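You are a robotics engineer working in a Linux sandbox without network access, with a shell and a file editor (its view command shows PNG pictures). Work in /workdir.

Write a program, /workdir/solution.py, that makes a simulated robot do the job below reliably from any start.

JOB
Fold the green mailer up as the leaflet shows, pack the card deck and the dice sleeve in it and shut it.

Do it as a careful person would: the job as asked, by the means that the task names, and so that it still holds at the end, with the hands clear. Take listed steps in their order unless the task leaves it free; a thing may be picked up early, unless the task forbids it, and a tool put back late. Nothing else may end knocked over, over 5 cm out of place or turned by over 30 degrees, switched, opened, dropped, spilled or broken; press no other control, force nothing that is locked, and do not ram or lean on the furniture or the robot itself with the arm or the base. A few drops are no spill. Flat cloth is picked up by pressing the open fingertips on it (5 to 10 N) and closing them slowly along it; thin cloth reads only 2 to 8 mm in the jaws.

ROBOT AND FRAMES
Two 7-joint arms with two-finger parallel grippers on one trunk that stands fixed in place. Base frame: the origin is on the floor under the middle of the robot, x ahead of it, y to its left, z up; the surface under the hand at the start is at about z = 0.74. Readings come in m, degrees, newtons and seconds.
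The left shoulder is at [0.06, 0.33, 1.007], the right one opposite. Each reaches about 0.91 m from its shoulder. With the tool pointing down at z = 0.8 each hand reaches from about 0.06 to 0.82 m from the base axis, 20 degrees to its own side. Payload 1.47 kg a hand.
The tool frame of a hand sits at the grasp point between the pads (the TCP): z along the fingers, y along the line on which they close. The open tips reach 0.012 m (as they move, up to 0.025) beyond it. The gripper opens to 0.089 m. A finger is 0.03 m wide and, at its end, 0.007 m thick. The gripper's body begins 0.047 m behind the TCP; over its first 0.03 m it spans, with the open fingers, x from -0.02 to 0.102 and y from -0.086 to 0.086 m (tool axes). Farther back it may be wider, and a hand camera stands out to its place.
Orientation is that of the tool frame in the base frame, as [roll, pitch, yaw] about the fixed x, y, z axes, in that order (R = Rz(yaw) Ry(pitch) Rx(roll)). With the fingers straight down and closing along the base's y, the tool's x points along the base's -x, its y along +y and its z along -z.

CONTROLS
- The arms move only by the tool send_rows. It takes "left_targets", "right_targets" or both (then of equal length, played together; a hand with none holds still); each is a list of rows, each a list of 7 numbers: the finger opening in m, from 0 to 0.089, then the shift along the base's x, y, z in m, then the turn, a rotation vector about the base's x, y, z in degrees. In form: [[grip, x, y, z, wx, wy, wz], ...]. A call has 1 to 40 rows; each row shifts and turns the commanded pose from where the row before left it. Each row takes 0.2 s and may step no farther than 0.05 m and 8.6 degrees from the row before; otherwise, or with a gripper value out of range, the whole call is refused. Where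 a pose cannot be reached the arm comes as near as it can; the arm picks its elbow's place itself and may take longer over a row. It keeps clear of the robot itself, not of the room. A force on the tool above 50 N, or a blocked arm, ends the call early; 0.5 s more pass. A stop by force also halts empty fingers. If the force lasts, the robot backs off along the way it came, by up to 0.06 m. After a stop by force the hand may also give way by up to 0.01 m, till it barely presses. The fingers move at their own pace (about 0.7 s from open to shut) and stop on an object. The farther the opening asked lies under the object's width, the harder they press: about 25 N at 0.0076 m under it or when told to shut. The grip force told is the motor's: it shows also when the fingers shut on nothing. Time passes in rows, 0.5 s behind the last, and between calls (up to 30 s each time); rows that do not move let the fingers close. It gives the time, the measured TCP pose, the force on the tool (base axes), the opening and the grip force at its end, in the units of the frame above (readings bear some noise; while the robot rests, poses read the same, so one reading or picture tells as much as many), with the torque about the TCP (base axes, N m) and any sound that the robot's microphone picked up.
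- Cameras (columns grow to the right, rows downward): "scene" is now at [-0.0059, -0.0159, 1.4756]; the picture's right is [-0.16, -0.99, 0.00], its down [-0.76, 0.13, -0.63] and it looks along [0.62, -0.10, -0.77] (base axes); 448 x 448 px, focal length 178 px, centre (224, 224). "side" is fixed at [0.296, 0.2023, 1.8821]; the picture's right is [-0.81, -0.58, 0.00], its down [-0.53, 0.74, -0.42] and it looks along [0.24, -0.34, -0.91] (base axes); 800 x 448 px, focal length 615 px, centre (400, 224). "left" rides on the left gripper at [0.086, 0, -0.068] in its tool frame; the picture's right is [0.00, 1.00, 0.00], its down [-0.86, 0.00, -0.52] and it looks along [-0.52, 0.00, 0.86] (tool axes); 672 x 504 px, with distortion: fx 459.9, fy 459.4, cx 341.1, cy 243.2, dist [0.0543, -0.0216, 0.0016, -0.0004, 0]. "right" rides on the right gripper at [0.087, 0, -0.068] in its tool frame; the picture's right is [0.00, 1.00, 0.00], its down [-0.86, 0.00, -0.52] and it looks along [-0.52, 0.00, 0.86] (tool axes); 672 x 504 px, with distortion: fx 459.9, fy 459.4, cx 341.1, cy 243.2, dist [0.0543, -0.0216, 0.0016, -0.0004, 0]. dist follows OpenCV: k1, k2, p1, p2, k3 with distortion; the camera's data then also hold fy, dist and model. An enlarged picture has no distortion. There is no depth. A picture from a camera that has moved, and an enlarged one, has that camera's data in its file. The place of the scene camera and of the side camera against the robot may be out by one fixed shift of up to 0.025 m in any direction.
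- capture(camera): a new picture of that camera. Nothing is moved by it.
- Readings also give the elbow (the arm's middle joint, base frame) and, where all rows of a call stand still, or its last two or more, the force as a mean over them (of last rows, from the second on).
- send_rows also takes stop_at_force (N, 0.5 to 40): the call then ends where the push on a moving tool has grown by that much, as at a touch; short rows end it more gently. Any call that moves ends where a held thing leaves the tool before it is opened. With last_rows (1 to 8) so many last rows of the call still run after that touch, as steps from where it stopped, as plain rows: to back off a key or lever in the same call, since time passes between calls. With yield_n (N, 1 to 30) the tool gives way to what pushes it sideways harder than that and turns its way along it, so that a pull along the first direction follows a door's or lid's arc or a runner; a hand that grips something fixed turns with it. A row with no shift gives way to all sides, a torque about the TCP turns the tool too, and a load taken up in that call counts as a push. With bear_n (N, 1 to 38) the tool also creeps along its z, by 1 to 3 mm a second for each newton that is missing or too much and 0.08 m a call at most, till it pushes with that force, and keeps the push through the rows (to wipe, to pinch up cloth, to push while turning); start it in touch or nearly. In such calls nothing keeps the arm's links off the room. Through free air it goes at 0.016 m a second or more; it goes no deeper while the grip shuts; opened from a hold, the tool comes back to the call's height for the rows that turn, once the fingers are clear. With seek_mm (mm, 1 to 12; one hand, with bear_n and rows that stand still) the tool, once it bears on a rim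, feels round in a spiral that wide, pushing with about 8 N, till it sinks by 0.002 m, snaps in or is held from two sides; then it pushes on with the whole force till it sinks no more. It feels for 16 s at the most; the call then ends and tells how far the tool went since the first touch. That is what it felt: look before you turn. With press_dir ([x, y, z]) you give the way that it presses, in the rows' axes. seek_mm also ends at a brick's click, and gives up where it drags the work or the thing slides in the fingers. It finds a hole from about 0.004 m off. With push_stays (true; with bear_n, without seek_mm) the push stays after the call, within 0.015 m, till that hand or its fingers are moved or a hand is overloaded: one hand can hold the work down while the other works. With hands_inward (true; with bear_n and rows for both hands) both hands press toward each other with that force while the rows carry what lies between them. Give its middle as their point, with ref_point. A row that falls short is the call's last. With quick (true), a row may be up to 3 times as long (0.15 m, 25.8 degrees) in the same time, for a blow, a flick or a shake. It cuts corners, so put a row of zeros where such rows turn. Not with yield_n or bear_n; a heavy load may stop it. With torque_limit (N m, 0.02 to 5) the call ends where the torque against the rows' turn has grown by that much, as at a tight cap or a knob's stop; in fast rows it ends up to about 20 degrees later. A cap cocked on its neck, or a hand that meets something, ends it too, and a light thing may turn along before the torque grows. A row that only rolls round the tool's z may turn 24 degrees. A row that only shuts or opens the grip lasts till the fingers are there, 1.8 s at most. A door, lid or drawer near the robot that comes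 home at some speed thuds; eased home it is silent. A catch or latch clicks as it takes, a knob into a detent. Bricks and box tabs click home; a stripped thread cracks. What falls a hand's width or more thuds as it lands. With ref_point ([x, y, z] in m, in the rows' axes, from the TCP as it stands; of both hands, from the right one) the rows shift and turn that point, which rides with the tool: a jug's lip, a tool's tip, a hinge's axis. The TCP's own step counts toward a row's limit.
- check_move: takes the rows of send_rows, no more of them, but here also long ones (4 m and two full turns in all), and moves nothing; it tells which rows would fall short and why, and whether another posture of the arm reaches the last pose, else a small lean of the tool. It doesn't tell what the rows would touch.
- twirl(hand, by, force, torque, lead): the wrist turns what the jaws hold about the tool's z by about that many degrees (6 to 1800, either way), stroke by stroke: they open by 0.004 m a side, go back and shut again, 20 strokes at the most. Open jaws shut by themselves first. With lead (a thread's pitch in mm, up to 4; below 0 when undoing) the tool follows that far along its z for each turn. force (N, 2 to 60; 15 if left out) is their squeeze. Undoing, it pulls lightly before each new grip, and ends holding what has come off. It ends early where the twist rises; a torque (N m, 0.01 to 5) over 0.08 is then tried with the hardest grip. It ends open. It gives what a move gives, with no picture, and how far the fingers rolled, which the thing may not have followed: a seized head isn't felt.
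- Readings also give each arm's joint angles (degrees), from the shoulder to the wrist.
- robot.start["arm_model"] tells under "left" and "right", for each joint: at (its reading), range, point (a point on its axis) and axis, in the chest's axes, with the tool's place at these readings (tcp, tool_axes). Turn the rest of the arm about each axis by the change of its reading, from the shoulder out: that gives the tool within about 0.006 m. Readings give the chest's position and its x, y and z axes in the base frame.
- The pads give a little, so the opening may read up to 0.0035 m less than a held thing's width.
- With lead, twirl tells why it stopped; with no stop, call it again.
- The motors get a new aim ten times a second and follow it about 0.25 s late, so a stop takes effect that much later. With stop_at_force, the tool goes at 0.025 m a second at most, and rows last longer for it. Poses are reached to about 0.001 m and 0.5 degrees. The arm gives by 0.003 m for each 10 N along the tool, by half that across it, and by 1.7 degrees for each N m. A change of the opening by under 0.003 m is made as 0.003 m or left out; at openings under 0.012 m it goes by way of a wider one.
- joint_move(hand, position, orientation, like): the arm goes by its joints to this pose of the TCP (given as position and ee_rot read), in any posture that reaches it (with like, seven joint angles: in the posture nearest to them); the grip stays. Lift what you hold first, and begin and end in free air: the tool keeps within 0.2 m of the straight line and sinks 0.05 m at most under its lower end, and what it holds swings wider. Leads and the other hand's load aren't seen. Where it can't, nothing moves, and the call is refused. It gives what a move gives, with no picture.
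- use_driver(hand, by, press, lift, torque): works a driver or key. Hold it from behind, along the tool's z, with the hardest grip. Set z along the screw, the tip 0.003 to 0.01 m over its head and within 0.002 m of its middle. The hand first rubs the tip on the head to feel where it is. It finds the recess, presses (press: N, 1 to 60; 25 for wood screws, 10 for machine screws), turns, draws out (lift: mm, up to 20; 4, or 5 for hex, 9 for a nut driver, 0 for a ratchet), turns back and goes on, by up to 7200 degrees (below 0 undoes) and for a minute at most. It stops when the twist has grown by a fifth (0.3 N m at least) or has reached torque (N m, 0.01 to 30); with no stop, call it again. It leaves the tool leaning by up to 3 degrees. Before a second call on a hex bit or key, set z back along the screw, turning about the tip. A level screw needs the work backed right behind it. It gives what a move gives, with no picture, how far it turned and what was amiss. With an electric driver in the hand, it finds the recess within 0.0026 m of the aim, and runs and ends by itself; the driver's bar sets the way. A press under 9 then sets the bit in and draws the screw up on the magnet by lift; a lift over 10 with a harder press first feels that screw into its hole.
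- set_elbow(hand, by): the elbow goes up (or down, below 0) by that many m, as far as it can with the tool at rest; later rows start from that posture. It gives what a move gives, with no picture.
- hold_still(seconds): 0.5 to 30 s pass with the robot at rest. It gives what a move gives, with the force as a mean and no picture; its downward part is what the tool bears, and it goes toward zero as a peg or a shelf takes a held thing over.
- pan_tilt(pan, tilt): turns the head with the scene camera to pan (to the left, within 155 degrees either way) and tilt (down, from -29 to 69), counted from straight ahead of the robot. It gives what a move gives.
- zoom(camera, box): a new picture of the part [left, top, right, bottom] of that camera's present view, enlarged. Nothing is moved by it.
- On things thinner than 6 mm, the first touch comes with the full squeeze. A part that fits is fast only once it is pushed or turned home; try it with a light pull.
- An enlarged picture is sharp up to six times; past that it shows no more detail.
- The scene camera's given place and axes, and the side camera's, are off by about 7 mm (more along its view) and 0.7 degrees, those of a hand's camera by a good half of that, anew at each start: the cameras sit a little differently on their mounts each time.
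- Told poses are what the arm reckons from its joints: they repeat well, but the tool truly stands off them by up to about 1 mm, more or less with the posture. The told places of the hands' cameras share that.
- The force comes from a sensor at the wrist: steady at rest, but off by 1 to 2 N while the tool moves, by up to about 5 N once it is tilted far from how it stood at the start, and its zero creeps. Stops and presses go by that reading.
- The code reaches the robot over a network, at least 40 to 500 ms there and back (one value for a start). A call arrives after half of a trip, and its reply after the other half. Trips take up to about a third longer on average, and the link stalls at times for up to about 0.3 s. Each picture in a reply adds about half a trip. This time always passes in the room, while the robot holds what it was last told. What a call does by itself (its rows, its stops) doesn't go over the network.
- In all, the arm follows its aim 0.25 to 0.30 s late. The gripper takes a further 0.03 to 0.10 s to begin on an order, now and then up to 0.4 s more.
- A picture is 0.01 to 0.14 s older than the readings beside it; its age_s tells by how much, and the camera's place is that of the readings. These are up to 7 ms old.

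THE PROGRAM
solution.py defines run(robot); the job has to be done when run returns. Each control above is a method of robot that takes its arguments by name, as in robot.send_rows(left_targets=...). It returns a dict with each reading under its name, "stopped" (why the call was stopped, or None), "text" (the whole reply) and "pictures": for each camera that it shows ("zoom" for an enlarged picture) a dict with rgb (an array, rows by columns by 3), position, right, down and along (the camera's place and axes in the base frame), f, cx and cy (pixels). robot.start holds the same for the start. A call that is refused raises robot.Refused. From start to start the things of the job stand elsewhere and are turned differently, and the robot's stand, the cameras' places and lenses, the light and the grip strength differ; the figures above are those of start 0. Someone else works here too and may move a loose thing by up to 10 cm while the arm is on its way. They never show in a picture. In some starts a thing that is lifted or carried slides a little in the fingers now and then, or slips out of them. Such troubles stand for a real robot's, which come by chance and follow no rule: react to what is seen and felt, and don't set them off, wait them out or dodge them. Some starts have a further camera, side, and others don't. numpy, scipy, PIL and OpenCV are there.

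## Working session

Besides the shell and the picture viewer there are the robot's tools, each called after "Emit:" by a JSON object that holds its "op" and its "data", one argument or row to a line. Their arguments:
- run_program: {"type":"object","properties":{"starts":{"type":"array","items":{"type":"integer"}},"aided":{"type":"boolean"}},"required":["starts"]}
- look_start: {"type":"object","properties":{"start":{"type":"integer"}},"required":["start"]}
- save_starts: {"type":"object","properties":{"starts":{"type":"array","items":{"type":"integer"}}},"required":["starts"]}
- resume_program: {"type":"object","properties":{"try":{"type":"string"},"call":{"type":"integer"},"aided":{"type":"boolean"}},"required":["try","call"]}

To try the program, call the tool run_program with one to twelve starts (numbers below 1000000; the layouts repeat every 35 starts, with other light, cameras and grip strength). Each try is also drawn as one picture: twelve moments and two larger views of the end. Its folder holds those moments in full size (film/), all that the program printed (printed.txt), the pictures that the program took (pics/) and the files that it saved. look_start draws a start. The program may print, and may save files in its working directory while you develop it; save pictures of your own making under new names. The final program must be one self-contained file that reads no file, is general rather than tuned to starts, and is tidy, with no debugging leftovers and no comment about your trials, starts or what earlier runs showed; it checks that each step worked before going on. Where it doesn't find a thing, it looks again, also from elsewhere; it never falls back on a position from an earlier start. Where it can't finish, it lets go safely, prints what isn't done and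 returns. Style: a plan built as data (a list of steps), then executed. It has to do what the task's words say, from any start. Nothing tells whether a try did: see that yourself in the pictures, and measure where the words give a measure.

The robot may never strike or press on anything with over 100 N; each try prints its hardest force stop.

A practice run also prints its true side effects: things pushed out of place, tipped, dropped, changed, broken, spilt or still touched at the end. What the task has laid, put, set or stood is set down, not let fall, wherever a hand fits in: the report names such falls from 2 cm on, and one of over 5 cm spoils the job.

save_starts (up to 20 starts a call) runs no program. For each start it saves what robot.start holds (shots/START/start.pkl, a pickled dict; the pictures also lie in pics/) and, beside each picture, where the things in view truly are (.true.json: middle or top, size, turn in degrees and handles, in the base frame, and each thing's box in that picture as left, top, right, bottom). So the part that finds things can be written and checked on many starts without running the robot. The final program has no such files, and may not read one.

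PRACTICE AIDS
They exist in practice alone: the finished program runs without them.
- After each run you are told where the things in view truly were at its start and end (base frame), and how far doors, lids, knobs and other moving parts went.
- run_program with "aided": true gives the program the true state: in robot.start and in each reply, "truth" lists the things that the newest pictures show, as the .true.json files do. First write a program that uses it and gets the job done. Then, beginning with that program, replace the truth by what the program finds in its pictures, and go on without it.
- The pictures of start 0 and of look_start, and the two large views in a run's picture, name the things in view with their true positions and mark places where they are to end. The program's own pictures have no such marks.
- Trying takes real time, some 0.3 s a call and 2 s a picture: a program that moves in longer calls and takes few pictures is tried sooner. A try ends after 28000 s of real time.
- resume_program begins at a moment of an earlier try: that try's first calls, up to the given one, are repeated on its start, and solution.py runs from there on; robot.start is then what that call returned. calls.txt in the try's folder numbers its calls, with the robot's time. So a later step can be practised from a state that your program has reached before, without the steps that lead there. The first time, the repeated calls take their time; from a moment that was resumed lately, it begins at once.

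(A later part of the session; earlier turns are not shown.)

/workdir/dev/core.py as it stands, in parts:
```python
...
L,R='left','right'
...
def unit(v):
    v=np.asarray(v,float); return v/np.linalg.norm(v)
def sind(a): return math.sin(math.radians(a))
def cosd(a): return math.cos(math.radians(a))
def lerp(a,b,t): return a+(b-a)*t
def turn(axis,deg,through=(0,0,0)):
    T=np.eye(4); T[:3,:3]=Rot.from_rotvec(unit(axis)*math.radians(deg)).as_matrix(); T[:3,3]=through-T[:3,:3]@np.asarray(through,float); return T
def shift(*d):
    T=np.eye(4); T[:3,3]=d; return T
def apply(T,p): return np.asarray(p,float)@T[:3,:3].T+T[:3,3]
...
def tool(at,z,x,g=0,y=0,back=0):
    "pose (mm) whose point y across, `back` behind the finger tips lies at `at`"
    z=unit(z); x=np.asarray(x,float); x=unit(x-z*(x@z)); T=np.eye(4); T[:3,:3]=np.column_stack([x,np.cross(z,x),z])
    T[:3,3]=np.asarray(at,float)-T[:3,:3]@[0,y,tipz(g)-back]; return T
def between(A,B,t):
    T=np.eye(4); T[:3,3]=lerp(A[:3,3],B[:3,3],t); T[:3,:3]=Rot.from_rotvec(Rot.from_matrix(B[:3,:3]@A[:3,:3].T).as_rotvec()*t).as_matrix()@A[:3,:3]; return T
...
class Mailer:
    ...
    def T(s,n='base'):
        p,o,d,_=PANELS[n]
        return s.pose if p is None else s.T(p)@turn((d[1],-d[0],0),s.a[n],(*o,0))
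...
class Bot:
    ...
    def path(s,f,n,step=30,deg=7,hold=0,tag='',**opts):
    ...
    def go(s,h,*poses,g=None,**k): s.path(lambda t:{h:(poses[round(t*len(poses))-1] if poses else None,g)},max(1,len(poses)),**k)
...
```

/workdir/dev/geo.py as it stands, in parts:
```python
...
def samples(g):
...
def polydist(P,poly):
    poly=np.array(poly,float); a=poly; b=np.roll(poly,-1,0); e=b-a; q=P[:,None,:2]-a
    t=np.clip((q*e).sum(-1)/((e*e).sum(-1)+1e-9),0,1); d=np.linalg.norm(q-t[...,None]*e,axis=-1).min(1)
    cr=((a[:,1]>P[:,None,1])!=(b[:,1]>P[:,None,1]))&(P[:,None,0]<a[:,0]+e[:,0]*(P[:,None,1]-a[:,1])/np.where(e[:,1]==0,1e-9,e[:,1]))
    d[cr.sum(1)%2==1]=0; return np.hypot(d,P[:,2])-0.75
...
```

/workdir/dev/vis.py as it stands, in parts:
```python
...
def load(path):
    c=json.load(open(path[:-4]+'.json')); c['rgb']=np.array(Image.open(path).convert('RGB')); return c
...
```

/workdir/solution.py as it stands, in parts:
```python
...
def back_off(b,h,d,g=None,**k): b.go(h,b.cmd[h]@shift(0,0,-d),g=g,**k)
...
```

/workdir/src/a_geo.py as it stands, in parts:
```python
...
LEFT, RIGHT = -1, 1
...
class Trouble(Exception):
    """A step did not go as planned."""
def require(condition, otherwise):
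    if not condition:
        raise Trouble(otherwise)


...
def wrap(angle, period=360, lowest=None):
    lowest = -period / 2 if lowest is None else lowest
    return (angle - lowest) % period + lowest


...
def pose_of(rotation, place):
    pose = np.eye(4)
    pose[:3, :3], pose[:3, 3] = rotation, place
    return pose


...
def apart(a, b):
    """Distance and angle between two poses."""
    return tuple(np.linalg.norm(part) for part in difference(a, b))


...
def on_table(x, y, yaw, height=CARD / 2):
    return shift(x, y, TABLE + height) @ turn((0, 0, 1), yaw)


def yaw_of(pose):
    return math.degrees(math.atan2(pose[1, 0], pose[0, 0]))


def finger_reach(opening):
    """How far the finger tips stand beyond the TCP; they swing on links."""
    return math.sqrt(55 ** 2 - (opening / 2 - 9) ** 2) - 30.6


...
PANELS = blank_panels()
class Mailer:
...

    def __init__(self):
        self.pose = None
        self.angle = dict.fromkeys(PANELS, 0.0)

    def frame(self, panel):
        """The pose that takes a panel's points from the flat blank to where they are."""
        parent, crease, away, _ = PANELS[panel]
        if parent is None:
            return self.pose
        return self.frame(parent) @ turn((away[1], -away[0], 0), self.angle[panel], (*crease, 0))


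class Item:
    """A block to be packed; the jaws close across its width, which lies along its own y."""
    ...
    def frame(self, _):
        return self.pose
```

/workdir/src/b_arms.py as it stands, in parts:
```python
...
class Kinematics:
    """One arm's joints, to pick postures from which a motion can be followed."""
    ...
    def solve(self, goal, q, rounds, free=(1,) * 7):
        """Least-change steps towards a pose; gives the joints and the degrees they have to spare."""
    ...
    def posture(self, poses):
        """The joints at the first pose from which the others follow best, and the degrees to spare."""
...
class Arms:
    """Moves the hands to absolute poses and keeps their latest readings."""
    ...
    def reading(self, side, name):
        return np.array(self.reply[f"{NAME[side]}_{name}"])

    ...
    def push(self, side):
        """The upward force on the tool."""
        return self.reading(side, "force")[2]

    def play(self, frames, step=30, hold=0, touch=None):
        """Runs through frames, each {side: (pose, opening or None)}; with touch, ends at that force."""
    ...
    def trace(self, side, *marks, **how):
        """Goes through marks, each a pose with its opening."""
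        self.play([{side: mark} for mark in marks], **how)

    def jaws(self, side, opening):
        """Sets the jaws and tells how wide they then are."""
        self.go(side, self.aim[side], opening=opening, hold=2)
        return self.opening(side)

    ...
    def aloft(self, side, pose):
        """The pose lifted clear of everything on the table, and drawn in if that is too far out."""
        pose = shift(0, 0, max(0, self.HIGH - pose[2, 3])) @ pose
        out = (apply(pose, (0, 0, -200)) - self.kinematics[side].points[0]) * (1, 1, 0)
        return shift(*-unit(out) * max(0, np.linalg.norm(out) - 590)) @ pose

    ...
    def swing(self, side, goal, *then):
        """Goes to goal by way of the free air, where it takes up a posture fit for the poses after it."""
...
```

```bash
cd /workdir && cat > src/e_steps.py <<'E'

# ---------------------------------------------------------------- holds on the mailer

def front_grip(mailer, side, height=34, opening=0, inside=0):
    """The jaws across the front wall, from over its free edge."""
    return mailer.frame("front") @ tool((48, -53.5 - height, inside), (-0.25, 1, 0), (1, 0, 0), opening, side=side)


def side_grip(pose, side, height):
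    """The jaws across a side wall, leaning away from the lid."""
    return pose @ tool((88.3, 2, height), (0, 0.14, -1), (0, -1, 0), side=side)


def hold_front(job, side):
    """Pinches the standing front wall and sets it upright."""
    if job.holds.get(side) == "front":
        return
    job.let_go()
    job.look()
    job.arms.swing(side, front_grip(job.mailer, side, 120), front_grip(job.mailer, side))
    job.arms.jaws(side, 40)
    job.arms.go(side, front_grip(job.mailer, side), step=15, hold=1)
    job.pinch(side, "front")
    job.glide({"front": 86})


def hold_side(job, side, *then):
    """Pinches a side wall that is locked; `then` are places to which the mailer is to go."""
    job.let_go()
    job.look()
    pose = job.mailer.pose
    job.arms.swing(side, side_grip(pose, side, 130), *(side_grip(p, side, 35) for p in (pose, *then)))
    job.arms.go(side, side_grip(pose, side, 100), opening=32)
    job.arms.go(side, side_grip(pose, side, 35), step=15, hold=1)
    job.pinch(side, "floor", 4.5, 9.5)


def hold_ears(job, side, *then):
    """Pinches both ears of a side and presses them down, which squares the front and the back wall."""
    arms, mailer = job.arms, job.mailer
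    job.let_go()
    job.look()
    pose = mailer.pose
    arms.swing(side, side_grip(pose, side, 130), *(side_grip(p, side, 12) for p in (pose, *then)))
    arms.go(side, side_grip(pose, side, 80), opening=30)
    arms.go(side, side_grip(pose, side, 22), step=15, hold=1)
    job.pinch(side, "floor")
    for height in (13, 9, 6, 3):
        arms.go(side, side_grip(pose, side, height), step=2, hold=2)
        if arms.push(side) > 11:
            break
    arms.go(side, shift(0, 0, 0.6 * max(0, arms.push(side) - 4)) @ arms.aim[side], step=2, hold=1)
    mailer.angle.update({"front": 91, "back": 91, ("front ear", side): 90, ("back ear", side): 90})


def carry(job, goal):
    """Moves the held mailer just clear of the table."""
    lifted = shift(0, 0, 6)
    job.glide(pose=lifted @ job.mailer.pose)
    job.glide(pose=lifted @ goal)
    job.glide(pose=goal)


# ---------------------------------------------------------------- front wall, back wall and ears

def drag_to_edge(job):
    """Slides the blank with two finger tips until its front wall hangs over the table's edge."""
    arms, mailer = job.arms, job.mailer
    goal = on_table(job.edge + 62, 0, -90)

    def tips(pose, height):
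        return {s: (tool(apply(pose, (s * 120, 10, height)), (0, s * 0.12, -1), (cosd(35), -s * sind(35), 0)), 0) for s in SIDES}

    for _ in range(6):
        job.look()
        start = mailer.pose
        u, v, _ = apply(np.linalg.inv(goal), start[:3, 3])
        distance, angle = apart(start, goal)
        if abs(u) < 30 and abs(v) < 10 and angle < 4:
            return
        count = int(max(distance / 10, angle / 4)) + 2
        way = [tips(between(start, goal, 1.1 * k / count), -6) for k in range(count + 1)]
        for s in SIDES:
            arms.swing(s, tips(start, 140)[s][0], way[0][s][0], way[-1][s][0])
        arms.play([tips(start, 10)], hold=2)
        arms.play(way[:1], step=4)
        arms.play(way[1:] + [tips(between(start, goal, 1.1), 30)])
    raise Trouble("the blank does not slide to the table's edge")


def fold_front(job):
    """One hand holds the blank down; the other lifts the overhanging wall, pinches it and creases it."""
    arms, mailer = job.arms, job.mailer
    if mailer.angle["front"] > 45:
        hold_front(job, LEFT)
    else:
        drag_to_edge(job)
        pose = mailer.pose

        def weight(height):
            return pose @ tool((62, 30, height), (-0.25, 0, -1), (1, 0, 0), 89)

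        def lifter(v, height):
            return pose @ tool((50, v, height), (-0.25, 0.25, -1), (1, 0, 0), 60, across=30, back=15, side=LEFT)

        arms.swing(RIGHT, weight(120), weight(0))
        arms.go(RIGHT, weight(25), opening=89)
        arms.go(RIGHT, weight(-2), step=10)
        arms.swing(LEFT, lifter(-135, 150), lifter(-117, 0), front_grip(mailer, LEFT))
        arms.go(LEFT, lifter(-128, 30), lifter(-128, 0), lifter(-117, 0), opening=60)
        arms.go(LEFT, *(lifter(-53.5 - 58 * cosd(a), 58 * sind(a)) for a in np.linspace(6.5, 78, 12)), step=5)
        mailer.angle["front"] = 72
        arms.go(LEFT, front_grip(mailer, LEFT, 40, 40, 15), opening=40)
        arms.go(LEFT, front_grip(mailer, LEFT), opening=24, step=6, hold=2)
        job.pinch(LEFT, "front")
        arms.back_off(RIGHT, 60)
        arms.go(RIGHT, pose @ tool((260, 60, 220), (-0.4, 0, -1), (1, 0, 0), 89))
    job.glide({"front": 146}, hold=10)
    job.glide({"front": 80})
    job.glide(pose=on_table(np.clip(480, job.edge + 100, job.edge + 160), 0, -90))


def fold_back(job):
    """Tips the blank to get a finger under the right back ear, and creases the back wall by that ear."""
    arms, mailer, ear = job.arms, job.mailer, ("back ear", RIGHT)
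    hold_front(job, LEFT)
    job.look()
    pose = mailer.pose
    tipped = pose @ turn((0, 1, 0), -10, (-136, 0, 0))
    grip = tipped @ turn((0, -1, 0), 30, (88.3, 0, 0)) @ tool((102, 78, 0), (-cosd(25), -sind(25), 0), (0, 1, 0))
    lowest = apply(grip, [(x, y, finger_reach(60)) for x in (-15.5, 15.5) for y in (-36.5, 36.5)])[:, 2].min()

    def scoop(out, height):
        return shift(*pose[:3, 0] * out + (0, 0, TABLE + 2 + height - lowest)) @ grip

    arms.swing(RIGHT, scoop(60, 130), scoop(0, 0))
    job.glide(pose=tipped)
    arms.go(RIGHT, scoop(45, 0), opening=60)
    arms.go(RIGHT, scoop(-12, 0), step=10)
    mailer.angle[ear] = 30
    arms.go(RIGHT, grip, opening=24, step=8, hold=2)
    job.pinch(RIGHT, ear)
    job.glide({"back": 20, ear: 35}, pose=pose)
    job.let_go(LEFT)
    arms.go(LEFT, pose @ tool((240, -60, 130), (-0.25, 0, -1), (1, 0, 0), side=LEFT))
    job.glide({"back": 80, ear: 0})
    job.glide({"back": 110, ear: -15})
    job.glide({"back": 146, ear: -35}, hold=10)
    job.glide({"back": 79, ear: 0})
    job.let_go()


def fold_ears(job, side):
    """A finger tip sweeps each ear of a side round until it lies almost flat on its wall."""
    arms, mailer = job.arms, job.mailer
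    hold_front(job, -side)
    pose = mailer.pose
    for ear, v_sign, along, camera, way in (
        ("back ear", 1, (-0.7, 0.3, -1), (1, -1.2, 0),
         [(175, 70, 90), (160, 88, 26), (126, 84, 22), (128, 53, 21), (117, 31, 21), (101, 20, 22), (82, 18, 22),
          (67, 24, 22), (57, 33, 22), (62, 14, 24), (62, 8, 100)]),
        ("front ear", -1, (-0.3, 0, -1), (1, 0, 0),
         [(126, 90, 110), (126, 85, 24), (125, 73, 24), (128, 53, 24), (122, 34, 24), (104, 20, 25), (85, 16, 25),
          (67, 23, 25), (57, 33, 25), (62, 14, 24), (62, 8, 100)]),
    ):
        poses = [pose @ tool((u, v_sign * v, z), along, camera, side=side) for u, v, z in way]
        if v_sign > 0:
            arms.swing(side, shift(0, 0, 60) @ poses[0], *poses)
        arms.go(side, *poses[:3], opening=0)
        arms.go(side, *poses[3:9], step=8, hold=8)
        arms.go(side, *poses[9:])
        mailer.angle[ear, side] = 87
    mailer.angle["back"] = 69


def raise_back(job):
    """Sweeping its ears leans the back wall out; this sets it up again by the left one."""
    arms, mailer, ear = job.arms, job.mailer, ("back ear", LEFT)
    hold_front(job, RIGHT)

    def grip(above):
        return mailer.frame(ear) @ tool((117.3, 86.5 + above, 0), (-0.45, -1, 0), (1, 0, 0), side=LEFT)

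    arms.swing(LEFT, grip(70), grip(0))
    arms.jaws(LEFT, 24)
    arms.go(LEFT, grip(0), step=15, hold=2)
    job.pinch(LEFT, ear)
    job.glide({"back": 88}, hold=3)
    job.glide({"back": 81})
    job.let_go()


# ---------------------------------------------------------------- side walls

def roll_side(job, side):
    """Sweeps a side flap up and over its ears, squeezes it shut and pushes its tabs into the floor."""
    arms, mailer = job.arms, job.mailer
    place = on_table(510, -70 * side, -90 + 22 * side)
    other_locked = mailer.angle["inner", -side] > 45
    (hold_side if other_locked else hold_ears)(job, -side, place)
    carry(job, place)
    job.look()
    pose = mailer.pose

    def mark(u, z, lean, opening=0, across=0):
        along = (-sind(lean), 0.14, -cosd(lean))
        return pose @ tool((u, 0, z), along, (0, -1, 0), opening, opening / 2 + across, side=side), opening

    def sweep(*way, **how):
        arms.trace(side, *(mark(*point) for point in way), **how)

    arms.swing(side, *(mark(*point)[0] for point in ((245, 130, 45), (240, 8, 45), (100, 73, 36), (50, 60, 0), (88, 18, 0))))
    job.glide(pose=pose @ turn((0, 1, 0), -8 * side, (-91 * side, 0, 0)))
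    sweep((240, 10, 45), (205, 10, 45), step=15)
    sweep((198, 27, 45), step=8)
    job.glide(pose=pose)
    sweep((180, 50, 45), (155, 66, 42), (125, 74, 38), (100, 73, 36), step=8)
    sweep(*((90.5 - 14 * sind(a), 62.5 + 14 * cosd(a), lean, 0, 7) for a, lean in ((20, 32), (45, 26), (65, 18), (80, 10))), step=3)
    sweep((78, 64, 10, 0, -7), (77, 56, 10, 0, -7), step=3, hold=2)
    sweep((73, 66, 8, 0, -7), (52, 67, 0), step=4)
    sweep((52, 67, 0, 47), hold=3)
    for point in ((48, 55, 4, 48), (52, 42, 4, 42), (61, 31, 2, 32), (70, 25, 0, 22)):
        sweep(point, step=5, hold=2)
    sweep((75, 26, 0, 17), (79, 31, 0, 13), (82, 35, 0, 8), step=2, hold=2)
    sweep((88, 37, 0), hold=3)
    mailer.angle.update({(panel, side): 90 for panel in ("outer", "ridge", "inner", "front ear", "back ear")})
    arms.clicks = 0
    for height in (22, 17, 13, 9, 4):
        if arms.clicks < 2:
            sweep((88, height, 0), step=2, hold=1)
    arms.go(side, shift(0, 0, 0.6 * arms.push(side)) @ arms.aim[side], step=5)
    arms.jaws(side, 20)
    sweep((78, 90, 0, 20))
    if arms.clicks < 2:
        sweep((87, 90, 0), (87, 68, 0), hold=1)
        for height in (62, 59, 56, 53):
            if arms.clicks < 2:
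                sweep((87, height, 0), step=2, hold=1)
        sweep((87, 110, 0))
    job.stand_by(side)
    carry(job, HOME)


# ---------------------------------------------------------------- deck and dice

def facing(side, azimuth):
    """A level direction, given by its azimuth for the left hand."""
    return np.array([cosd(azimuth), -side * sind(azimuth), 0])


def pick(job, item):
    """Takes an item across its width; gives the hand, the grip's azimuth and the hand's pose on the item."""
    arms = job.arms
    job.find(item)
    side = LEFT if item.pose[1, 3] > 0 else RIGHT
    job.stand_by(-side)
    for attempt in range(4):
        azimuth = wrap(-side * yaw_of(item.pose), 180, -160)
        grip = reachable_grip(job, side, item, azimuth)
        above = shift(0, 0, 110) @ grip
        distance, angle = apart(arms.aim[side], above)
        if distance < 6 and angle < 6:
            break
        if attempt == 0 or angle > 30:
            arms.swing(side, above, grip)
        arms.go(side, above, opening=min(89, item.width + 40), hold=1)
        job.find(item, side)
    arms.go(side, above)
    arms.go(side, shift(0, 0, 30) @ grip)
    arms.go(side, grip, step=5, hold=1, touch=10)
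    require(apart(arms.pose(side), grip)[0] < 6, f"the fingers came down on the {item.name}")
    arms.go(side, grip)
    job.pinch(side, item, item.width - 7, item.width + 5, item.width - 10)
    return side, azimuth, np.linalg.inv(item.pose) @ grip


def reachable_grip(job, side, item, azimuth):
    """The most upright grip on an item that the arm reaches."""
    ahead = facing(side, azimuth)
    across = np.cross(DOWN, ahead)
    place = item.pose[:3, 3] + ahead * (12 if item is job.deck else 0)
    out = unit((place - job.arms.kinematics[side].points[0]) * (1, 1, 0))
    for pitch, roll in ((0, 0), (10, 0), (15, 5), (25, 10), (35, 13)):
        along = DOWN + ahead * np.sign(ahead @ out) * sind(pitch) + across * np.sign(across @ out) * sind(roll)
        height = max(6, 2 + 15 * sind(pitch) + (item.width / 2 + 14) * sind(roll))
        grip = tool(place + (0, 0, height), along, ahead, item.width)
        if job.arms.kinematics[side].posture([shift(0, 0, 110) @ grip, grip])[1] > 12:
            return grip
    raise Trouble(f"the {item.name} is out of reach")


def swivel(side, start, azimuth, goal, goal_azimuth):
    """Poses from start to goal that turn the wrist the way that keeps it within its range."""
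    twist = -side * (goal_azimuth - azimuth)
    count = 1 + int(abs(twist) / 45)
    untwisted = pose_of(turn((0, 0, 1), -twist)[:3, :3] @ goal[:3, :3], goal[:3, 3])
    poses = [between(start, untwisted, k / count) for k in range(1, count + 1)]
    return [turn((0, 0, 1), twist * k / count, pose[:3, 3]) @ pose for k, pose in enumerate(poses, 1)]


def set_down(job, side, item, goal):
    """Lowers the held item until it rests and lets go; False if it met something well above the goal."""
    arms = job.arms
    arms.go(side, shift(0, 0, -2) @ goal, step=5, hold=1, touch=7)
    require(arms.opening(side) > item.width - 8, f"the {item.name} slipped out")
    if arms.pose(side)[2, 3] > goal[2, 3] + 18:
        return False
    arms.jaws(side, item.width + 8)
    del job.holds[side]
    arms.go(side, shift(0, 0, 70) @ arms.aim[side], step=15)
    return True


def clear_away(job, item):
    """Puts an item aside where the blank will not sweep it along."""
    job.find(item)
    if abs(item.pose[1, 3]) > 370:
        return
    side, azimuth, hold = pick(job, item)
    lift = shift(0, 0, 40)
    item.pose = on_table(max(470, job.edge + 130), -400 * side, yaw_of(item.pose), 0)
    goal = item.pose @ hold
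    job.arms.go(side, lift @ job.arms.aim[side], lift @ goal)
    require(set_down(job, side, item, goal), f"there is no room for the {item.name}")


def pack(job, item):
    """Lays the deck on the floor of the tray, or the dice across the deck."""
    arms = job.arms
    job.let_go()
    job.look()
    side, azimuth, hold = pick(job, item)
    taken, pose = arms.aim[side], job.mailer.pose
    if item is job.deck:
        goal, goal_azimuth = pose @ tool((0, -9, 6.75), DOWN, (0, -1, 0), item.width), -180
    else:
        goal, goal_azimuth = pose @ tool((0, -14, 26.5), (0, 0.11, -1), (-1, 0, 0), item.width, side=side), -90
    goal = shift(0, 0, hold[2, 3] + finger_reach(item.width) * hold[2, 2] - 6) @ goal
    lift = shift(0, 0, 75 if item is job.deck else 55)
    forward = shift(*-20 * pose[:3, 1])
    beside = shift(*side * 270 * pose[:3, 0]) @ forward @ lift @ goal
    way = [shift(0, 0, 75) @ taken]
    way += swivel(side, way[0], azimuth, beside, goal_azimuth - side * (yaw_of(pose) + 90))
    way += [forward @ lift @ goal, lift @ goal]
    arms.go(side, *way, hold=1)
    if not set_down(job, side, item, goal):
        arms.go(side, *way[::-1])
        set_down(job, side, item, taken)
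        raise Trouble(f"the {item.name} does not go into the tray")
    item.pose = goal @ np.linalg.inv(hold)
    arms.go(side, shift(0, 0, 40) @ forward @ forward @ arms.aim[side])


# ---------------------------------------------------------------- the lid

def wing_mark(pose, side, u, v, opening=0, z=98):
    """The hand from the side, the upper corner of its front finger's tip at (u, v, z)."""
    camera = unit((1, 0, -1))
    return pose @ tool((u, v, z) + 15.5 * camera, (-1, 0, -1), camera, opening, opening / 2, side=side), opening


def squeeze_wing(job, side):
    """Sweeps a wing forward and squeezes it flat on the lid, so that it springs back to a right angle."""
    arms, pose = job.arms, job.mailer.pose

    def sweep(*way, **how):
        arms.trace(side, *(wing_mark(pose, side, *point) for point in way), **how)

    arms.swing(side, *(wing_mark(pose, side, *point)[0] for point in ((170, 85, 0, 150), (115, 72), (55, 53))))
    sweep((150, 80), (115, 76), hold=1)
    sweep((115, 62), (111, 46), (100, 33), (90, 27), step=5)
    sweep((90, 27, 34), hold=3)
    sweep((78, 24, 34), (66, 27, 31), step=5, hold=1)
    sweep((56, 36, 22), (53, 44, 13), (53, 52.5), step=4, hold=10)
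    job.pinch(side, "lid", 3.5, 10)
    job.mailer.angle["wing", side] = 172


def release_wing(job, side):
    pose = job.mailer.pose
    job.arms.trace(side, wing_mark(pose, side, 55, 27, 32), step=8)
    job.arms.trace(side, wing_mark(pose, side, 125, 27, 32, 115), step=15)
    del job.holds[side]
    job.mailer.angle["wing", side] = 97


def fold_tuck(job):
    """The left hand sweeps the tuck forward and down while the right one holds the lid."""
    arms, pose = job.arms, job.mailer.pose

    def mark(ahead, above, opening=0):
        return pose @ tool((-15, 53.5 - ahead, 166 + above), (0.1, 0, -1), (-1, 0, 0), opening, -opening / 2), opening

    def sweep(*way, **how):
        arms.trace(LEFT, *(mark(*point) for point in way), **how)

    arms.swing(LEFT, mark(-30, 80)[0], mark(30, -30, 34)[0])
    sweep((-24, 35), hold=1)
    sweep((-8, 35), (10, 31), (24, 19), (30, 8), step=5)
    sweep((30, 8, 37), hold=3)
    sweep((33, -5, 37), (29, -18, 33), step=5, hold=1)
    sweep((19, -28, 23), (15, -30, 19), step=4, hold=8)
    sweep((30, -28, 34), (30, 40, 34), step=10)
    job.mailer.angle["tuck"] = 85


def fold_flaps(job):
    hold_side(job, LEFT)
    squeeze_wing(job, RIGHT)
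    job.let_go(LEFT)
    job.arms.go(LEFT, shift(-40, 80, 40) @ job.arms.aim[LEFT])
    fold_tuck(job)
    squeeze_wing(job, LEFT)
    for side in SIDES:
        release_wing(job, side)


def shut_lid(job):
    """The right hand steadies the tray; the left one, astride the lid's edge, steers the tuck in."""
    arms, mailer = job.arms, job.mailer
    job.look()
    pose = mailer.pose

    def lid(angle):
        return pose @ turn((1, 0, 0), angle, (0, 53.5, 62))

    def weight(height):
        camera = np.array([cosd(18), 0, -sind(18)])
        return pose @ tool((87.5, -10, height) + 15.5 * camera, (-sind(18), 0, -cosd(18)), camera, 50)

    def astride(angle, corner=66):
        lean = lerp(8, 56, angle / 70)
        depth = 28 * cosd(corner - lean)
        opening = 28 * sind(corner - lean) + depth * sind(lean) / cosd(lean) + 2
        at = (-10, 54.5, 166 - depth / cosd(lean))
        return lid(angle) @ tool(at, (0, -sind(lean), -cosd(lean)), (-1, 0, 0), opening, opening / 2), opening

    def presser(angle):
        at = apply(np.linalg.inv(pose) @ lid(angle), (-10, 54.5, 117))
        return pose @ tool(at, DOWN, (-1, 0, 0), 72, 36)

    arms.swing(RIGHT, weight(120), weight(58))
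    arms.go(RIGHT, weight(70), opening=50, step=15)
    arms.go(RIGHT, weight(58), step=3, hold=1)
    first, opening = astride(0)
    arms.swing(LEFT, first @ shift(0, 0, -50), first, astride(70)[0], presser(90))
    arms.go(LEFT, first @ shift(0, 0, -25), opening=opening + 16)
    arms.go(LEFT, first, step=5)
    arms.jaws(LEFT, opening)
    arms.trace(LEFT, *(astride(a) for a in np.linspace(3.5, 70, 20)), hold=2)
    arms.trace(LEFT, (between(arms.aim[LEFT], presser(70), 0.5), 59), (presser(70), 72), hold=1)
    arms.go(LEFT, *(presser(a) for a in (78, 85, 90, 95)), step=3, hold=2)
    mailer.angle.update({"lid": 90, "tuck": 90})
    arms.go(RIGHT, weight(66), step=2)
    arms.back_off(RIGHT, 80)
    arms.go(LEFT, shift(0, 0, 10) @ arms.aim[LEFT], step=2)
    arms.back_off(LEFT, 50)


def press_lid(job):
    """Presses the lid's front edge home."""
    arms = job.arms
    job.look()
    job.stand_by(RIGHT)

    def tip(height):
        return job.mailer.pose @ tool((0, -38, height), DOWN, (-1, 0, 0))

    arms.swing(LEFT, tip(120), tip(55))
    arms.go(LEFT, tip(100), opening=0, hold=2)
    arms.go(LEFT, tip(54), step=3, hold=15)
    arms.go(LEFT, tip(68), step=2)
    arms.go(LEFT, tip(120))
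    job.mailer.angle.update({"lid": 90, "tuck": 90})

E
cat > src/d_job.py <<'E'

# ---------------------------------------------------------------- the job

HOME = on_table(510, 0, -90)


class Job:
    """The robot, what it knows of the things, and what its hands hold."""

    def __init__(self, robot):
        self.arms, self.eyes = Arms(robot), Eyes(robot)
        self.mailer = Mailer()
        self.deck = Item("card deck", "purple", 91, 59, 19)
        self.dice = Item("dice sleeve", "red", 104, 26, 22)
        self.edge = None
        self.holds = {}

    def pinch(self, side, what, least=1.0, most=4.0, opening=0):
        """Shuts the jaws and tells by their width whether they hold what they should."""
        width = self.arms.jaws(side, opening)
        require(least < width < most, f"the {NAME[side]} hand shut to {width:.1f} mm and missed its hold")
        self.holds[side] = what

    def let_go(self, *sides):
        for side in sides or list(self.holds):
            self.arms.jaws(side, 28)
            del self.holds[side]
            self.arms.back_off(side, 70)

    def glide(self, angles=None, pose=None, **how):
        """Folds and moves the mailer by the hands that hold it, each riding on its panel."""
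        mailer, arms, angles = self.mailer, self.arms, angles or {}
        seats = {s: np.linalg.inv(mailer.frame(panel)) @ arms.aim[s] for s, panel in self.holds.items()}
        start, before = mailer.pose, dict(mailer.angle)
        distance, twist = apart(start, start if pose is None else pose)
        count = math.ceil(max(1, distance / 12, twist / 3, *(abs(a - before[p]) / 6 for p, a in angles.items())))
        frames = []
        for t in np.arange(1, count + 1) / count:
            mailer.pose = start if pose is None else between(start, pose, t)
            mailer.angle.update({panel: lerp(before[panel], angle, t) for panel, angle in angles.items()})
            frames.append({s: (mailer.frame(panel) @ seats[s], None) for s, panel in self.holds.items()})
        arms.play(frames, **how)
        require(all(arms.opening(s) > 1 for s in self.holds), "the card slipped out of the fingers")

    def lookout(self, side, away=160):
        """The pose from which a hand's camera sees the whole mailer from its side."""
        x, y = (HOME if self.mailer.pose is None else self.mailer.pose)[:2, 3]
        return self.arms.aloft(side, tool((x, y - side * away, TABLE), DOWN, (0, -side, 0)))

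    def stand_by(self, side):
        goal = self.lookout(side, 330)
        if apart(self.arms.aim[side], goal)[1] < 1:
            self.arms.go(side, goal, step=45)
        else:
            self.arms.swing(side, goal)

    def views(self):
        """Pictures of the mailer from the hands that are free."""
        free = sorted((s for s in SIDES if s not in self.holds), key=lambda s: self.arms.aim[s][2, 3])
        for side in free:
            if max(apart(self.arms.aim[side], self.lookout(side))) > 25:
                self.arms.swing(side, self.lookout(side))
            if self.arms.grip[side] < 80:
                self.arms.jaws(side, 89)
        return [self.eyes.view(NAME[side]) for side in free]

    def look(self):
        self.views()

    def find(self, item, side=None):
        pass


def survey(job):
    job.eyes.robot.pan_tilt(pan=0, tilt=55)
    for side in sorted(SIDES, key=lambda s: -s * job.arms.aim[s][1, 3]):
        job.stand_by(side)
    job.eyes.view("scene")


def calibrate(job):
    x, y = job.mailer.pose[:2, 3]
    for side in SIDES:
        job.stand_by(-side)
        for ahead, aside, azimuth in ((150, 60, 25), (20, 170, 90), (-60, 40, -140)):
            place = (x + ahead, y - side * aside, TABLE)
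            job.arms.swing(side, job.arms.aloft(side, tool(place, DOWN, facing(side, azimuth))))
            job.eyes.view(NAME[side])

E
cat > src/c_eyes.py <<'E'

class Eyes:
    def __init__(self, robot):
        self.robot = robot

    def view(self, camera):
        return self.robot.capture(camera=camera)
E
cat > src/f_run.py <<'E'

# ---------------------------------------------------------------- the plan

def plan(job):
    """The steps in their order: (what it does, action, its arguments)."""
    return [
        ("find the things", survey, ()),
        ("put the card deck aside", clear_away, (job.deck,)),
        ("put the dice sleeve aside", clear_away, (job.dice,)),
        ("slide the blank to the table's edge", drag_to_edge, ()),
        ("calibrate the hand cameras", calibrate, ()),
        ("fold up the front wall", fold_front, ()),
        ("fold up the back wall", fold_back, ()),
        ("fold in the right ears", fold_ears, (RIGHT,)),
        ("fold in the left ears", fold_ears, (LEFT,)),
        ("set the back wall upright", raise_back, ()),
        ("roll in the right side wall", roll_side, (RIGHT,)),
        ("roll in the left side wall", roll_side, (LEFT,)),
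        ("pack the card deck", pack, (job.deck,)),
        ("pack the dice sleeve", pack, (job.dice,)),
        ("fold the wings and the tuck", fold_flaps, ()),
        ("shut the lid", shut_lid, ()),
        ("press the lid home", press_lid, ()),
    ]


def run(robot):
    job = Job(robot)
    for name, action, arguments in plan(job):
        action(job, *arguments)
    job.look()
E
cat > dev/dbg.py <<'E'

# ======== debug shim ========
import sys as _s, builtins as _b, pickle as _p
_log=open('log.txt','w'); _J=[]; _D=[]; _N=[0]
def print(*a): _b.print(*a,file=_log,flush=True)
_TR={'front wall':'front','back wall':'back','lid':'lid','tuck flap':'tuck'}
for _x in SIDES: _TR.update({NAME[_x]+' '+k:(v,_x) for k,v in{'front ear':'front ear','back ear':'back ear','outer wall':'outer','wall top':'ridge','inner wall':'inner','lid wing':'wing'}.items()})
def _k(p): return p[:2] if isinstance(p,str) else (p[0][0]+('e' if 'ear' in p[0] else '')+'LR'[p[1]>0])
def _where():
    f=_s._getframe(2); o=[]
    while f and f.f_code.co_name not in('run','attempt'):
        n=f.f_code.co_name
        if n not in('go','trace','play','sweep','jaws','_play','back_off'): o.append(f'{n}:{f.f_lineno}')
        f=f.f_back
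    return '<'.join(x if i==len(o)-1 or i==0 and len(o)>2 else x.split(':')[0] for i,x in enumerate(o))
_T={}; _A={}
def _take(r):
    for t in r.get('truth',[]):
        _T[t['name']]=t
        if 'now' in t: _A[_TR[t['name'][13:]]]=t['now']
def _truth(r):
    o=''
    for t in r.get('truth',[]):
        if t['name']=='green mailer' and _J[0].mailer.pose is not None:
            P=_J[0].mailer.pose; d=np.array(t['centre'])*1000-P[:3,3]; o+=f" dbox={d[0]:.0f},{d[1]:.0f},{d[2]:.0f},{wrap(t['yaw']-yaw_of(P)):.0f}"
    return o+' '+' '.join(f"{_k(_TR[t['name'][13:]])}={t['now']:.0f}" for t in r.get('truth',[]) if 'now' in t and min(abs(t['now']),abs(t['now']-90))>2.5)
_play0=Arms.play
def _play(self,frames,**k):
    try: _play0(self,frames,**k)
    finally:
        r=self.reply; _take(r); o=f"{_where()} t={r['time_s']:.1f}"
        for s in frames[0]:
            if self.aim[s][2,3]>1000: continue
            e=(self.pose(s)-frames[-1][s][0])[:3,3]; o+=f" |{NAME[s][0]} e={','.join(f'{x:.0f}' for x in e)} F={','.join(f'{x:.0f}' for x in self.reading(s,'force'))} g={self.opening(s):.1f}"
        odd=[str(v)[:160] for k_,v in r.items() if 'reach' in k_ or k_=='stopped' and v]+[l[:60] for l in r['text'].splitlines() if 'heard' in l]
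        if '|' in o or odd: print(o.replace('-0,','0,').replace('-0 ','0 ')+_truth(r),*(['!!']+odd if odd else []))
Arms.play=_play
_post0=Kinematics.posture
def _post(self,poses):
    q,m=_post0(self,poses)
    if m<8 and len(poses)>1: print('  !! margin',round(m),np.round(q).astype(int).tolist(),_where())
    return q,m
Kinematics.posture=_post
_init0=Job.__init__
def _init(self,robot):
    _J.append(self)
    if 'arm_model' not in robot.start: robot.start.update(_S17)
    _init0(self,robot)
Job.__init__=_init
_view0=Eyes.view
def _view(self,camera,*a):
    r=self.robot.capture(camera=camera); _take(r); j=_J[0]
    _D.append(dict(where=_where(),cam=camera,t=r['time_s'],truth=r.get('truth'),known=dict(_A),things={k:v for k,v in _T.items() if 'now' not in v},pose=j.mailer.pose,angle=dict(j.mailer.angle),holds={s:str(v) for s,v in j.holds.items()},
        pic={k:v for k,v in r['pictures'][camera].items() if k!='rgb'},jpg=cv2.imencode('.png',r['pictures'][camera]['rgb'])[1]))
    if not hasattr(self.robot,'fake'): _p.dump(_D[-1],open(f'view{len(_D):03d}.pkl','wb'))
    return r
Eyes.view=_view
def _look(self):
    self.views()
    if hasattr(self.eyes.robot,'fake'): return self.eyes.robot.fake(self)
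    t=_T['green mailer']; self.mailer.pose=on_table(t['centre'][0]*1000,t['centre'][1]*1000,t['yaw'])
    for k in('front','back'): self.mailer.angle[k]=_A.get(k,0)
    print('  look',_where(),np.round(self.mailer.pose[:2,3]),t['yaw'],' '.join(f'{_k(k)}={v:.0f}' for k,v in _A.items() if abs(v)>2))
Job.look=_look
def _find(self,item,side=None):
    if hasattr(self.eyes.robot,'fake'):
        if item.pose is None: item.pose=on_table(*self.eyes.robot.items[item is self.dice],0)
        return
    self.eyes.view(NAME[side] if side else 'scene'); t=_T[item.name]; item.pose=on_table(t['centre'][0]*1000,t['centre'][1]*1000,t['yaw']+90*(item is self.deck),0)
Job.find=_find
_survey0=survey
def survey(job):
    _survey0(job); r=job.eyes.robot
    if hasattr(r,'fake'): job.edge=r.edge; job.mailer.pose=on_table(*r.box); return
    c=r.capture(camera='scene')['pictures']['scene']; X,Y=np.meshgrid(np.arange(180,520,2.),np.arange(-500,500,10.))
    d=np.dstack([X,Y,X*0+740])/1000-c['position']; z=d@c['along']
    I=cv2.remap(c['rgb'],np.float32(c['cx']+c['f']*(d@c['right'])/z-.5),np.float32(c['cy']+c['f']*(d@c['down'])/z-.5),cv2.INTER_LINEAR).astype(float)
    w=np.quantile(np.clip(I[...,0]-I[...,2],0,None),.6,axis=0); job.edge=float(X[0,np.argmax(w>0.65*np.median(w[-30:]))])+5; print('edge',job.edge)
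    t=_T['green mailer']; job.mailer.pose=on_table(t['centre'][0]*1000,t['centre'][1]*1000,t['yaw'])
E
grep '^START17' dev/core.py | sed 's/^START17/_S17/' > dev/s17.py
cat > dev/mk.sh <<'E'
#!/bin/bash
# mk.sh = clean program; mk.sh d [extra files] = with the debug shim
cd /workdir; cat src/?_*.py > solution.py
if [ "$1" = d ]; then shift; cat dev/s17.py dev/dbg.py "$@" >> solution.py; fi
E
cat > dev/dry.py <<'E'
"dry run of solution.py (debug build): kinematics + clearance. usage: dry.py edge bx,by,yaw deckx,y,yaw dicex,y,yaw"
import sys,pickle,numpy as np,os,cv2,re
os.chdir('/tmp'); sys.path[:0]=['/workdir','/workdir/dev']
import solution as S, geo
from scipy.spatial import cKDTree
S.print=lambda *a: print(*a) if '!!' in str(a) or 'not done' in str(a).lower() else None
st=pickle.load(open('/workdir/shots/17/start.pkl','rb')); a=sys.argv[1:]+['330','474,-71,-90','562,214,132','578,-350,0'][len(sys.argv)-1:]
EDGE=float(a[0]); PAN=os.environ.get('PAN')
class Fake:
    Refused=ZeroDivisionError; edge=EDGE; box=eval(a[1]); items=[eval(a[2]),eval(a[3])]
    def __init__(s):
        s.start=st; s.r=dict(st); s.k={h:S.Kinematics(st,h) for h in S.SIDES}; s.q={h:np.radians(st[S.NAME[h]+'_joint angles']) for h in s.k}; s.bad={}; s.g={h:89 for h in s.k}
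        s.T={h:s.k[h].forward(s.q[h][None])[0][0] for h in s.k}; s.W={}; s.r['text']='click click'; s.r['pictures']={c:dict(rgb=np.zeros((2,2,3),np.uint8)) for c in('left','right','scene')}; s.drags=0
    def fake(s,job):
        if sys._getframe(2).f_code.co_name=='drag_to_edge':
            s.drags+=1
            if s.drags==2: job.mailer.pose=S.on_table(EDGE+62,0,-90)
    def set(s,h,T,it):
        q,_=s.k[h].solve(T,s.q[h][None],it); F,P,_=s.k[h].forward(q); q=q[0]; e=np.linalg.norm((F[0]-T)[:3,3]); s.q[h]=q; n=S.NAME[h]; c=n[0]
        s.r[n+'_position']=list(T[:3,3]/1000); s.r[n+'_ee_rot']=list(S.Rotation.from_matrix(T[:3,:3]).as_euler('xyz',degrees=True)); s.T[h]=T; s.r[n+'_force']=[0,0,12]
        Q=np.degrees(q); m=np.minimum(Q-np.degrees(s.k[h].limits[:,0]),np.degrees(s.k[h].limits[:,1])-Q)
        if e>2: s.note(c+':IKERR',-e)
        if m.min()<5: s.note(f'{c}:J{m.argmin()+1}lim',m.min())
        if Q[3]<32: s.note(c+':J4straight',Q[3])
        p,lab=geo.samples(s.g[h]); w=S.apply(T,p); P=P[0]; arm=np.vstack([np.linspace(P[3],P[4],8),np.linspace(P[4],P[6],3)]); s.W[h]=(w,lab,arm)
        t=np.hypot(np.maximum(EDGE-w[:,0],0),np.maximum(w[:,2]-740,0)); t=np.where(t==0,-np.minimum(w[:,0]-EDGE,740-w[:,2]),t); t[np.char.startswith(lab,'pad')]+=12; t[np.char.startswith(lab,'bak')]+=8
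        if t.min()<4: s.note(f'{c}:{lab[t.argmin()]}/table',t.min())
        t=np.where((w[:,2]<970)&(abs(w[:,1])<330),EDGE+455+(w[:,2]-740)*.3-w[:,0],1e3)
        if t.min()<10: s.note(f'{c}:{lab[t.argmin()]}/leaflet',t.min())
        d=np.hypot(arm[:,0],arm[:,1]).min()-95
        if d<10: s.note(c+':arm/trunk',d)
        m=S._J[0].mailer
        if PAN and m.pose is not None and w[:,2].min()<1000 and 'glide' not in s.at:
            for pn,V in m.faces.items():
                poly=V[:,:2]; q=S.apply(np.linalg.inv(m.frame(pn)),w); lo=poly.min(0)-6; hi=poly.max(0)+6; k=(abs(q[:,2])<6)&(q[:,0]>lo[0])&(q[:,0]<hi[0])&(q[:,1]>lo[1])&(q[:,1]<hi[1])
                if not k.any(): continue
                d=geo.polydist(q[k],poly)
                for part in set(lab[k][d<2.4]):
                    if part[:3] not in('pad','bak'): s.note(f'{c}:{part[:3]}/{S._k(pn)}',d[lab[k]==part].min())
        if len(s.W)==2:
            A,B=s.W[-1],s.W[1]
            if np.linalg.norm((s.T[-1]-s.T[1])[:3,3])<450:
                d,i=cKDTree(A[0][::3]).query(B[0][::3],distance_upper_bound=30)
                if d.min()<20: s.note(f"hands:{A[1][::3][i[d.argmin()]]}/{B[1][::3][d.argmin()]}",d.min())
            d=np.linalg.norm(A[2][:,None]-B[2],axis=-1).min()-110
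            if d<15: s.note('arms',d)
    def note(s,k,v): s.bad[k]=min(v,s.bad.get(k,1e9))
    def flush(s):
        if s.bad: print(s.at,' '.join(f'{k}={v:.0f}' for k,v in s.bad.items()))
        s.bad={}; return dict(s.r)
    def joint_move(s,hand,position,orientation,like=None):
        h=-1 if hand=='left' else 1; s.q[h]=np.radians(like); s.at=S._where()
        s.set(h,S.pose_of(S.Rotation.from_euler('xyz',orientation,degrees=True).as_matrix(),np.array(position)*1000),10); return s.flush()
    def send_rows(s,**k):
        s.at=S._where(); R={h:k[S.NAME[h]+'_targets'] for h in s.k if S.NAME[h]+'_targets' in k}
        for i in range(len(next(iter(R.values())))):
            for h in R:
                r=R[h][i]; T=s.T[h]; s.g[h]=r[0]*1000; assert 0<=r[0]<=.089 and np.linalg.norm(r[1:4])<=.05 and np.linalg.norm(r[4:])<=8.6
                if any(r[1:]): s.set(h,S.pose_of(S.Rotation.from_rotvec(r[4:],degrees=True).as_matrix()@T[:3,:3],T[:3,3]+np.array(r[1:4])*1000),5)
                g=s.g[h]; s.r[S.NAME[h]+'_opening']=(g+10 if g in(49,16) else g if g>5 else 6.5 if re.search('hold_side|squeeze_wing',s.at) else 2)/1000
        return s.flush()
    def __getattr__(s,n): return lambda **k: dict(s.r)
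S.run(Fake())
E
dev/mk.sh d; time python3 dev/dry.py 2>&1 | cut -c1-200 | tail -30
```

```text
  !! margin -31 [96, -48, -30, 139, -32, 69, 167] swing<fold_front:530
swing<fold_front:530 l:J7lim=1
fold_front:531 l:J7lim=-6
fold_front:532 l:J7lim=-7
fold_front:535 l:J7lim=-19
glide<fold_back:569 r:J7lim=-30
glide<fold_back:570 r:J7lim=-23
rise:311<swing<stand_by<roll_side:661 r:J7lim=-1
rise:311<swing<stand_by<roll_side:661 l:J7lim=-1
pack:766 l:J7lim=4
real	0m3.104s
user	0m3.152s
sys	0m0.068s
```

```bash
cd /workdir && python3 - <<'E'
def sub(p,a,b):
    s=open(p).read(); assert a in s,a; open(p,'w').write(s.replace(a,b,1))
sub('src/a_geo.py','''    def __init__(self):
        self.pose = None
        self.angle = dict.fromkeys(PANELS, 0.0)
''','''    def __init__(self, pose=None, angles=()):
        self.pose = pose
        self.angle = {**dict.fromkeys(PANELS, 0.0), **dict(angles)}
''')
sub('src/e_steps.py',"lifter(-117, 0), front_grip(mailer, LEFT))","lifter(-117, 0),\n                   *(front_grip(Mailer(pose, {\"front\": a}), LEFT) for a in (72, 146)))")
sub('src/e_steps.py',"""    grip = tipped @ turn((0, -1, 0), 30, (88.3, 0, 0)) @ tool((102, 78, 0), (-cosd(25), -sind(25), 0), (0, 1, 0))
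""","""    seat = tool((102, 78, 0), (-cosd(25), -sind(25), 0), (0, 1, 0))
    grip = Mailer(tipped, {ear: 30}).frame(ear) @ seat
    stages = [{"back": 80, ear: 0}, {"back": 110, ear: -15}, {"back": 146, ear: -35}]
""")
sub('src/e_steps.py',"scoop(60, 130), scoop(0, 0))","scoop(60, 130), grip, *(Mailer(pose, stage).frame(ear) @ seat for stage in stages))")
sub('src/e_steps.py',"""    job.glide({"back": 80, ear: 0})
    job.glide({"back": 110, ear: -15})
    job.glide({"back": 146, ear: -35}, hold=10)
""","""    for stage in stages:
        job.glide(stage, hold=10 if stage is stages[-1] else 0)
""")
E
dev/mk.sh d; for a in "330" "260 416,-86,-73 527,232,58 403,-350,155" "420 598,-132,-119 743,91,34 735,-438,-151" "340 491,-104,-6 463,361,35 448,-285,-37" "340 500,-68,-154 467,182,-27 441,-356,-31"; do echo "== $a"; python3 dev/dry.py $a 2>&1 | cut -c1-200 | tail -30; done
```

```text
== 330
  !! margin -9 [96, -48, -30, 139, -32, 69, 167] swing<fold_front:530
swing<fold_front:530 l:J7lim=1
fold_front:532 l:J7lim=-6
fold_front:533 l:J7lim=-7
fold_front:536 l:J7lim=-19
rise:311<swing<stand_by<roll_side:663 r:J7lim=-1
rise:311<swing<stand_by<roll_side:663 l:J7lim=-1
pack:768 l:J7lim=4
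== 260 416,-86,-73 527,232,58 403,-350,155
  !! margin -40 [116, -59, -30, 141, -41, 82, -173] swing<fold_front:530
swing<fold_front:530 l:J7lim=2
swing<fold_front:530 l:J7lim=4
glide<fold_front:540 l:J7lim=-37
glide<fold_front:541 l:J7lim=-36
glide<fold_front:542 l:J7lim=-11
glide<fold_back:561 l:J7lim=-14
glide<fold_back:567 l:J7lim=-13
let_go<fold_back:568 l:J7lim=-19
fold_back:569 l:J7lim=-48
rise:311<swing<views<_look<hold_front<fold_ears:579 l:J7lim=-48
rise:311<swing<stand_by<roll_side:663 r:J7lim=-1
rise:311<swing<stand_by<roll_side:663 l:J7lim=-1
pack:768 l:J7lim=4
== 420 598,-132,-119 743,91,34 735,-438,-151
  !! margin -2 [20, 70, 0, 23, 0, 87, -126] reachable_grip:710<pick<clear_away:742
  !! margin -2 [20, 70, 0, 23, 0, 87, -126] reachable_grip:710<pick<clear_away:742
rise:311<swing<stand_by<roll_side:663 r:J7lim=-1
rise:311<swing<stand_by<roll_side:663 l:J7lim=-1
pack:768 l:J7lim=4
== 340 491,-104,-6 463,361,35 448,-285,-37
  !! margin -7 [71, -40, -15, 139, -16, 61, 151] swing<fold_front:530
fold_front:532 l:J7lim=-19
fold_front:533 l:J7lim=-21
rise:311<swing<stand_by<roll_side:663 r:J7lim=-1
rise:311<swing<stand_by<roll_side:663 l:J7lim=-1
== 340 500,-68,-154 467,182,-27 441,-356,-31
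  !! margin -7 [71, -40, -15, 139, -16, 61, 151] swing<fold_front:530
fold_front:532 l:J7lim=-19
fold_front:533 l:J7lim=-21
rise:311<swing<stand_by<roll_side:663 r:J7lim=-1
rise:311<swing<stand_by<roll_side:663 l:J7lim=-1
pack:768 l:J7lim=4
```

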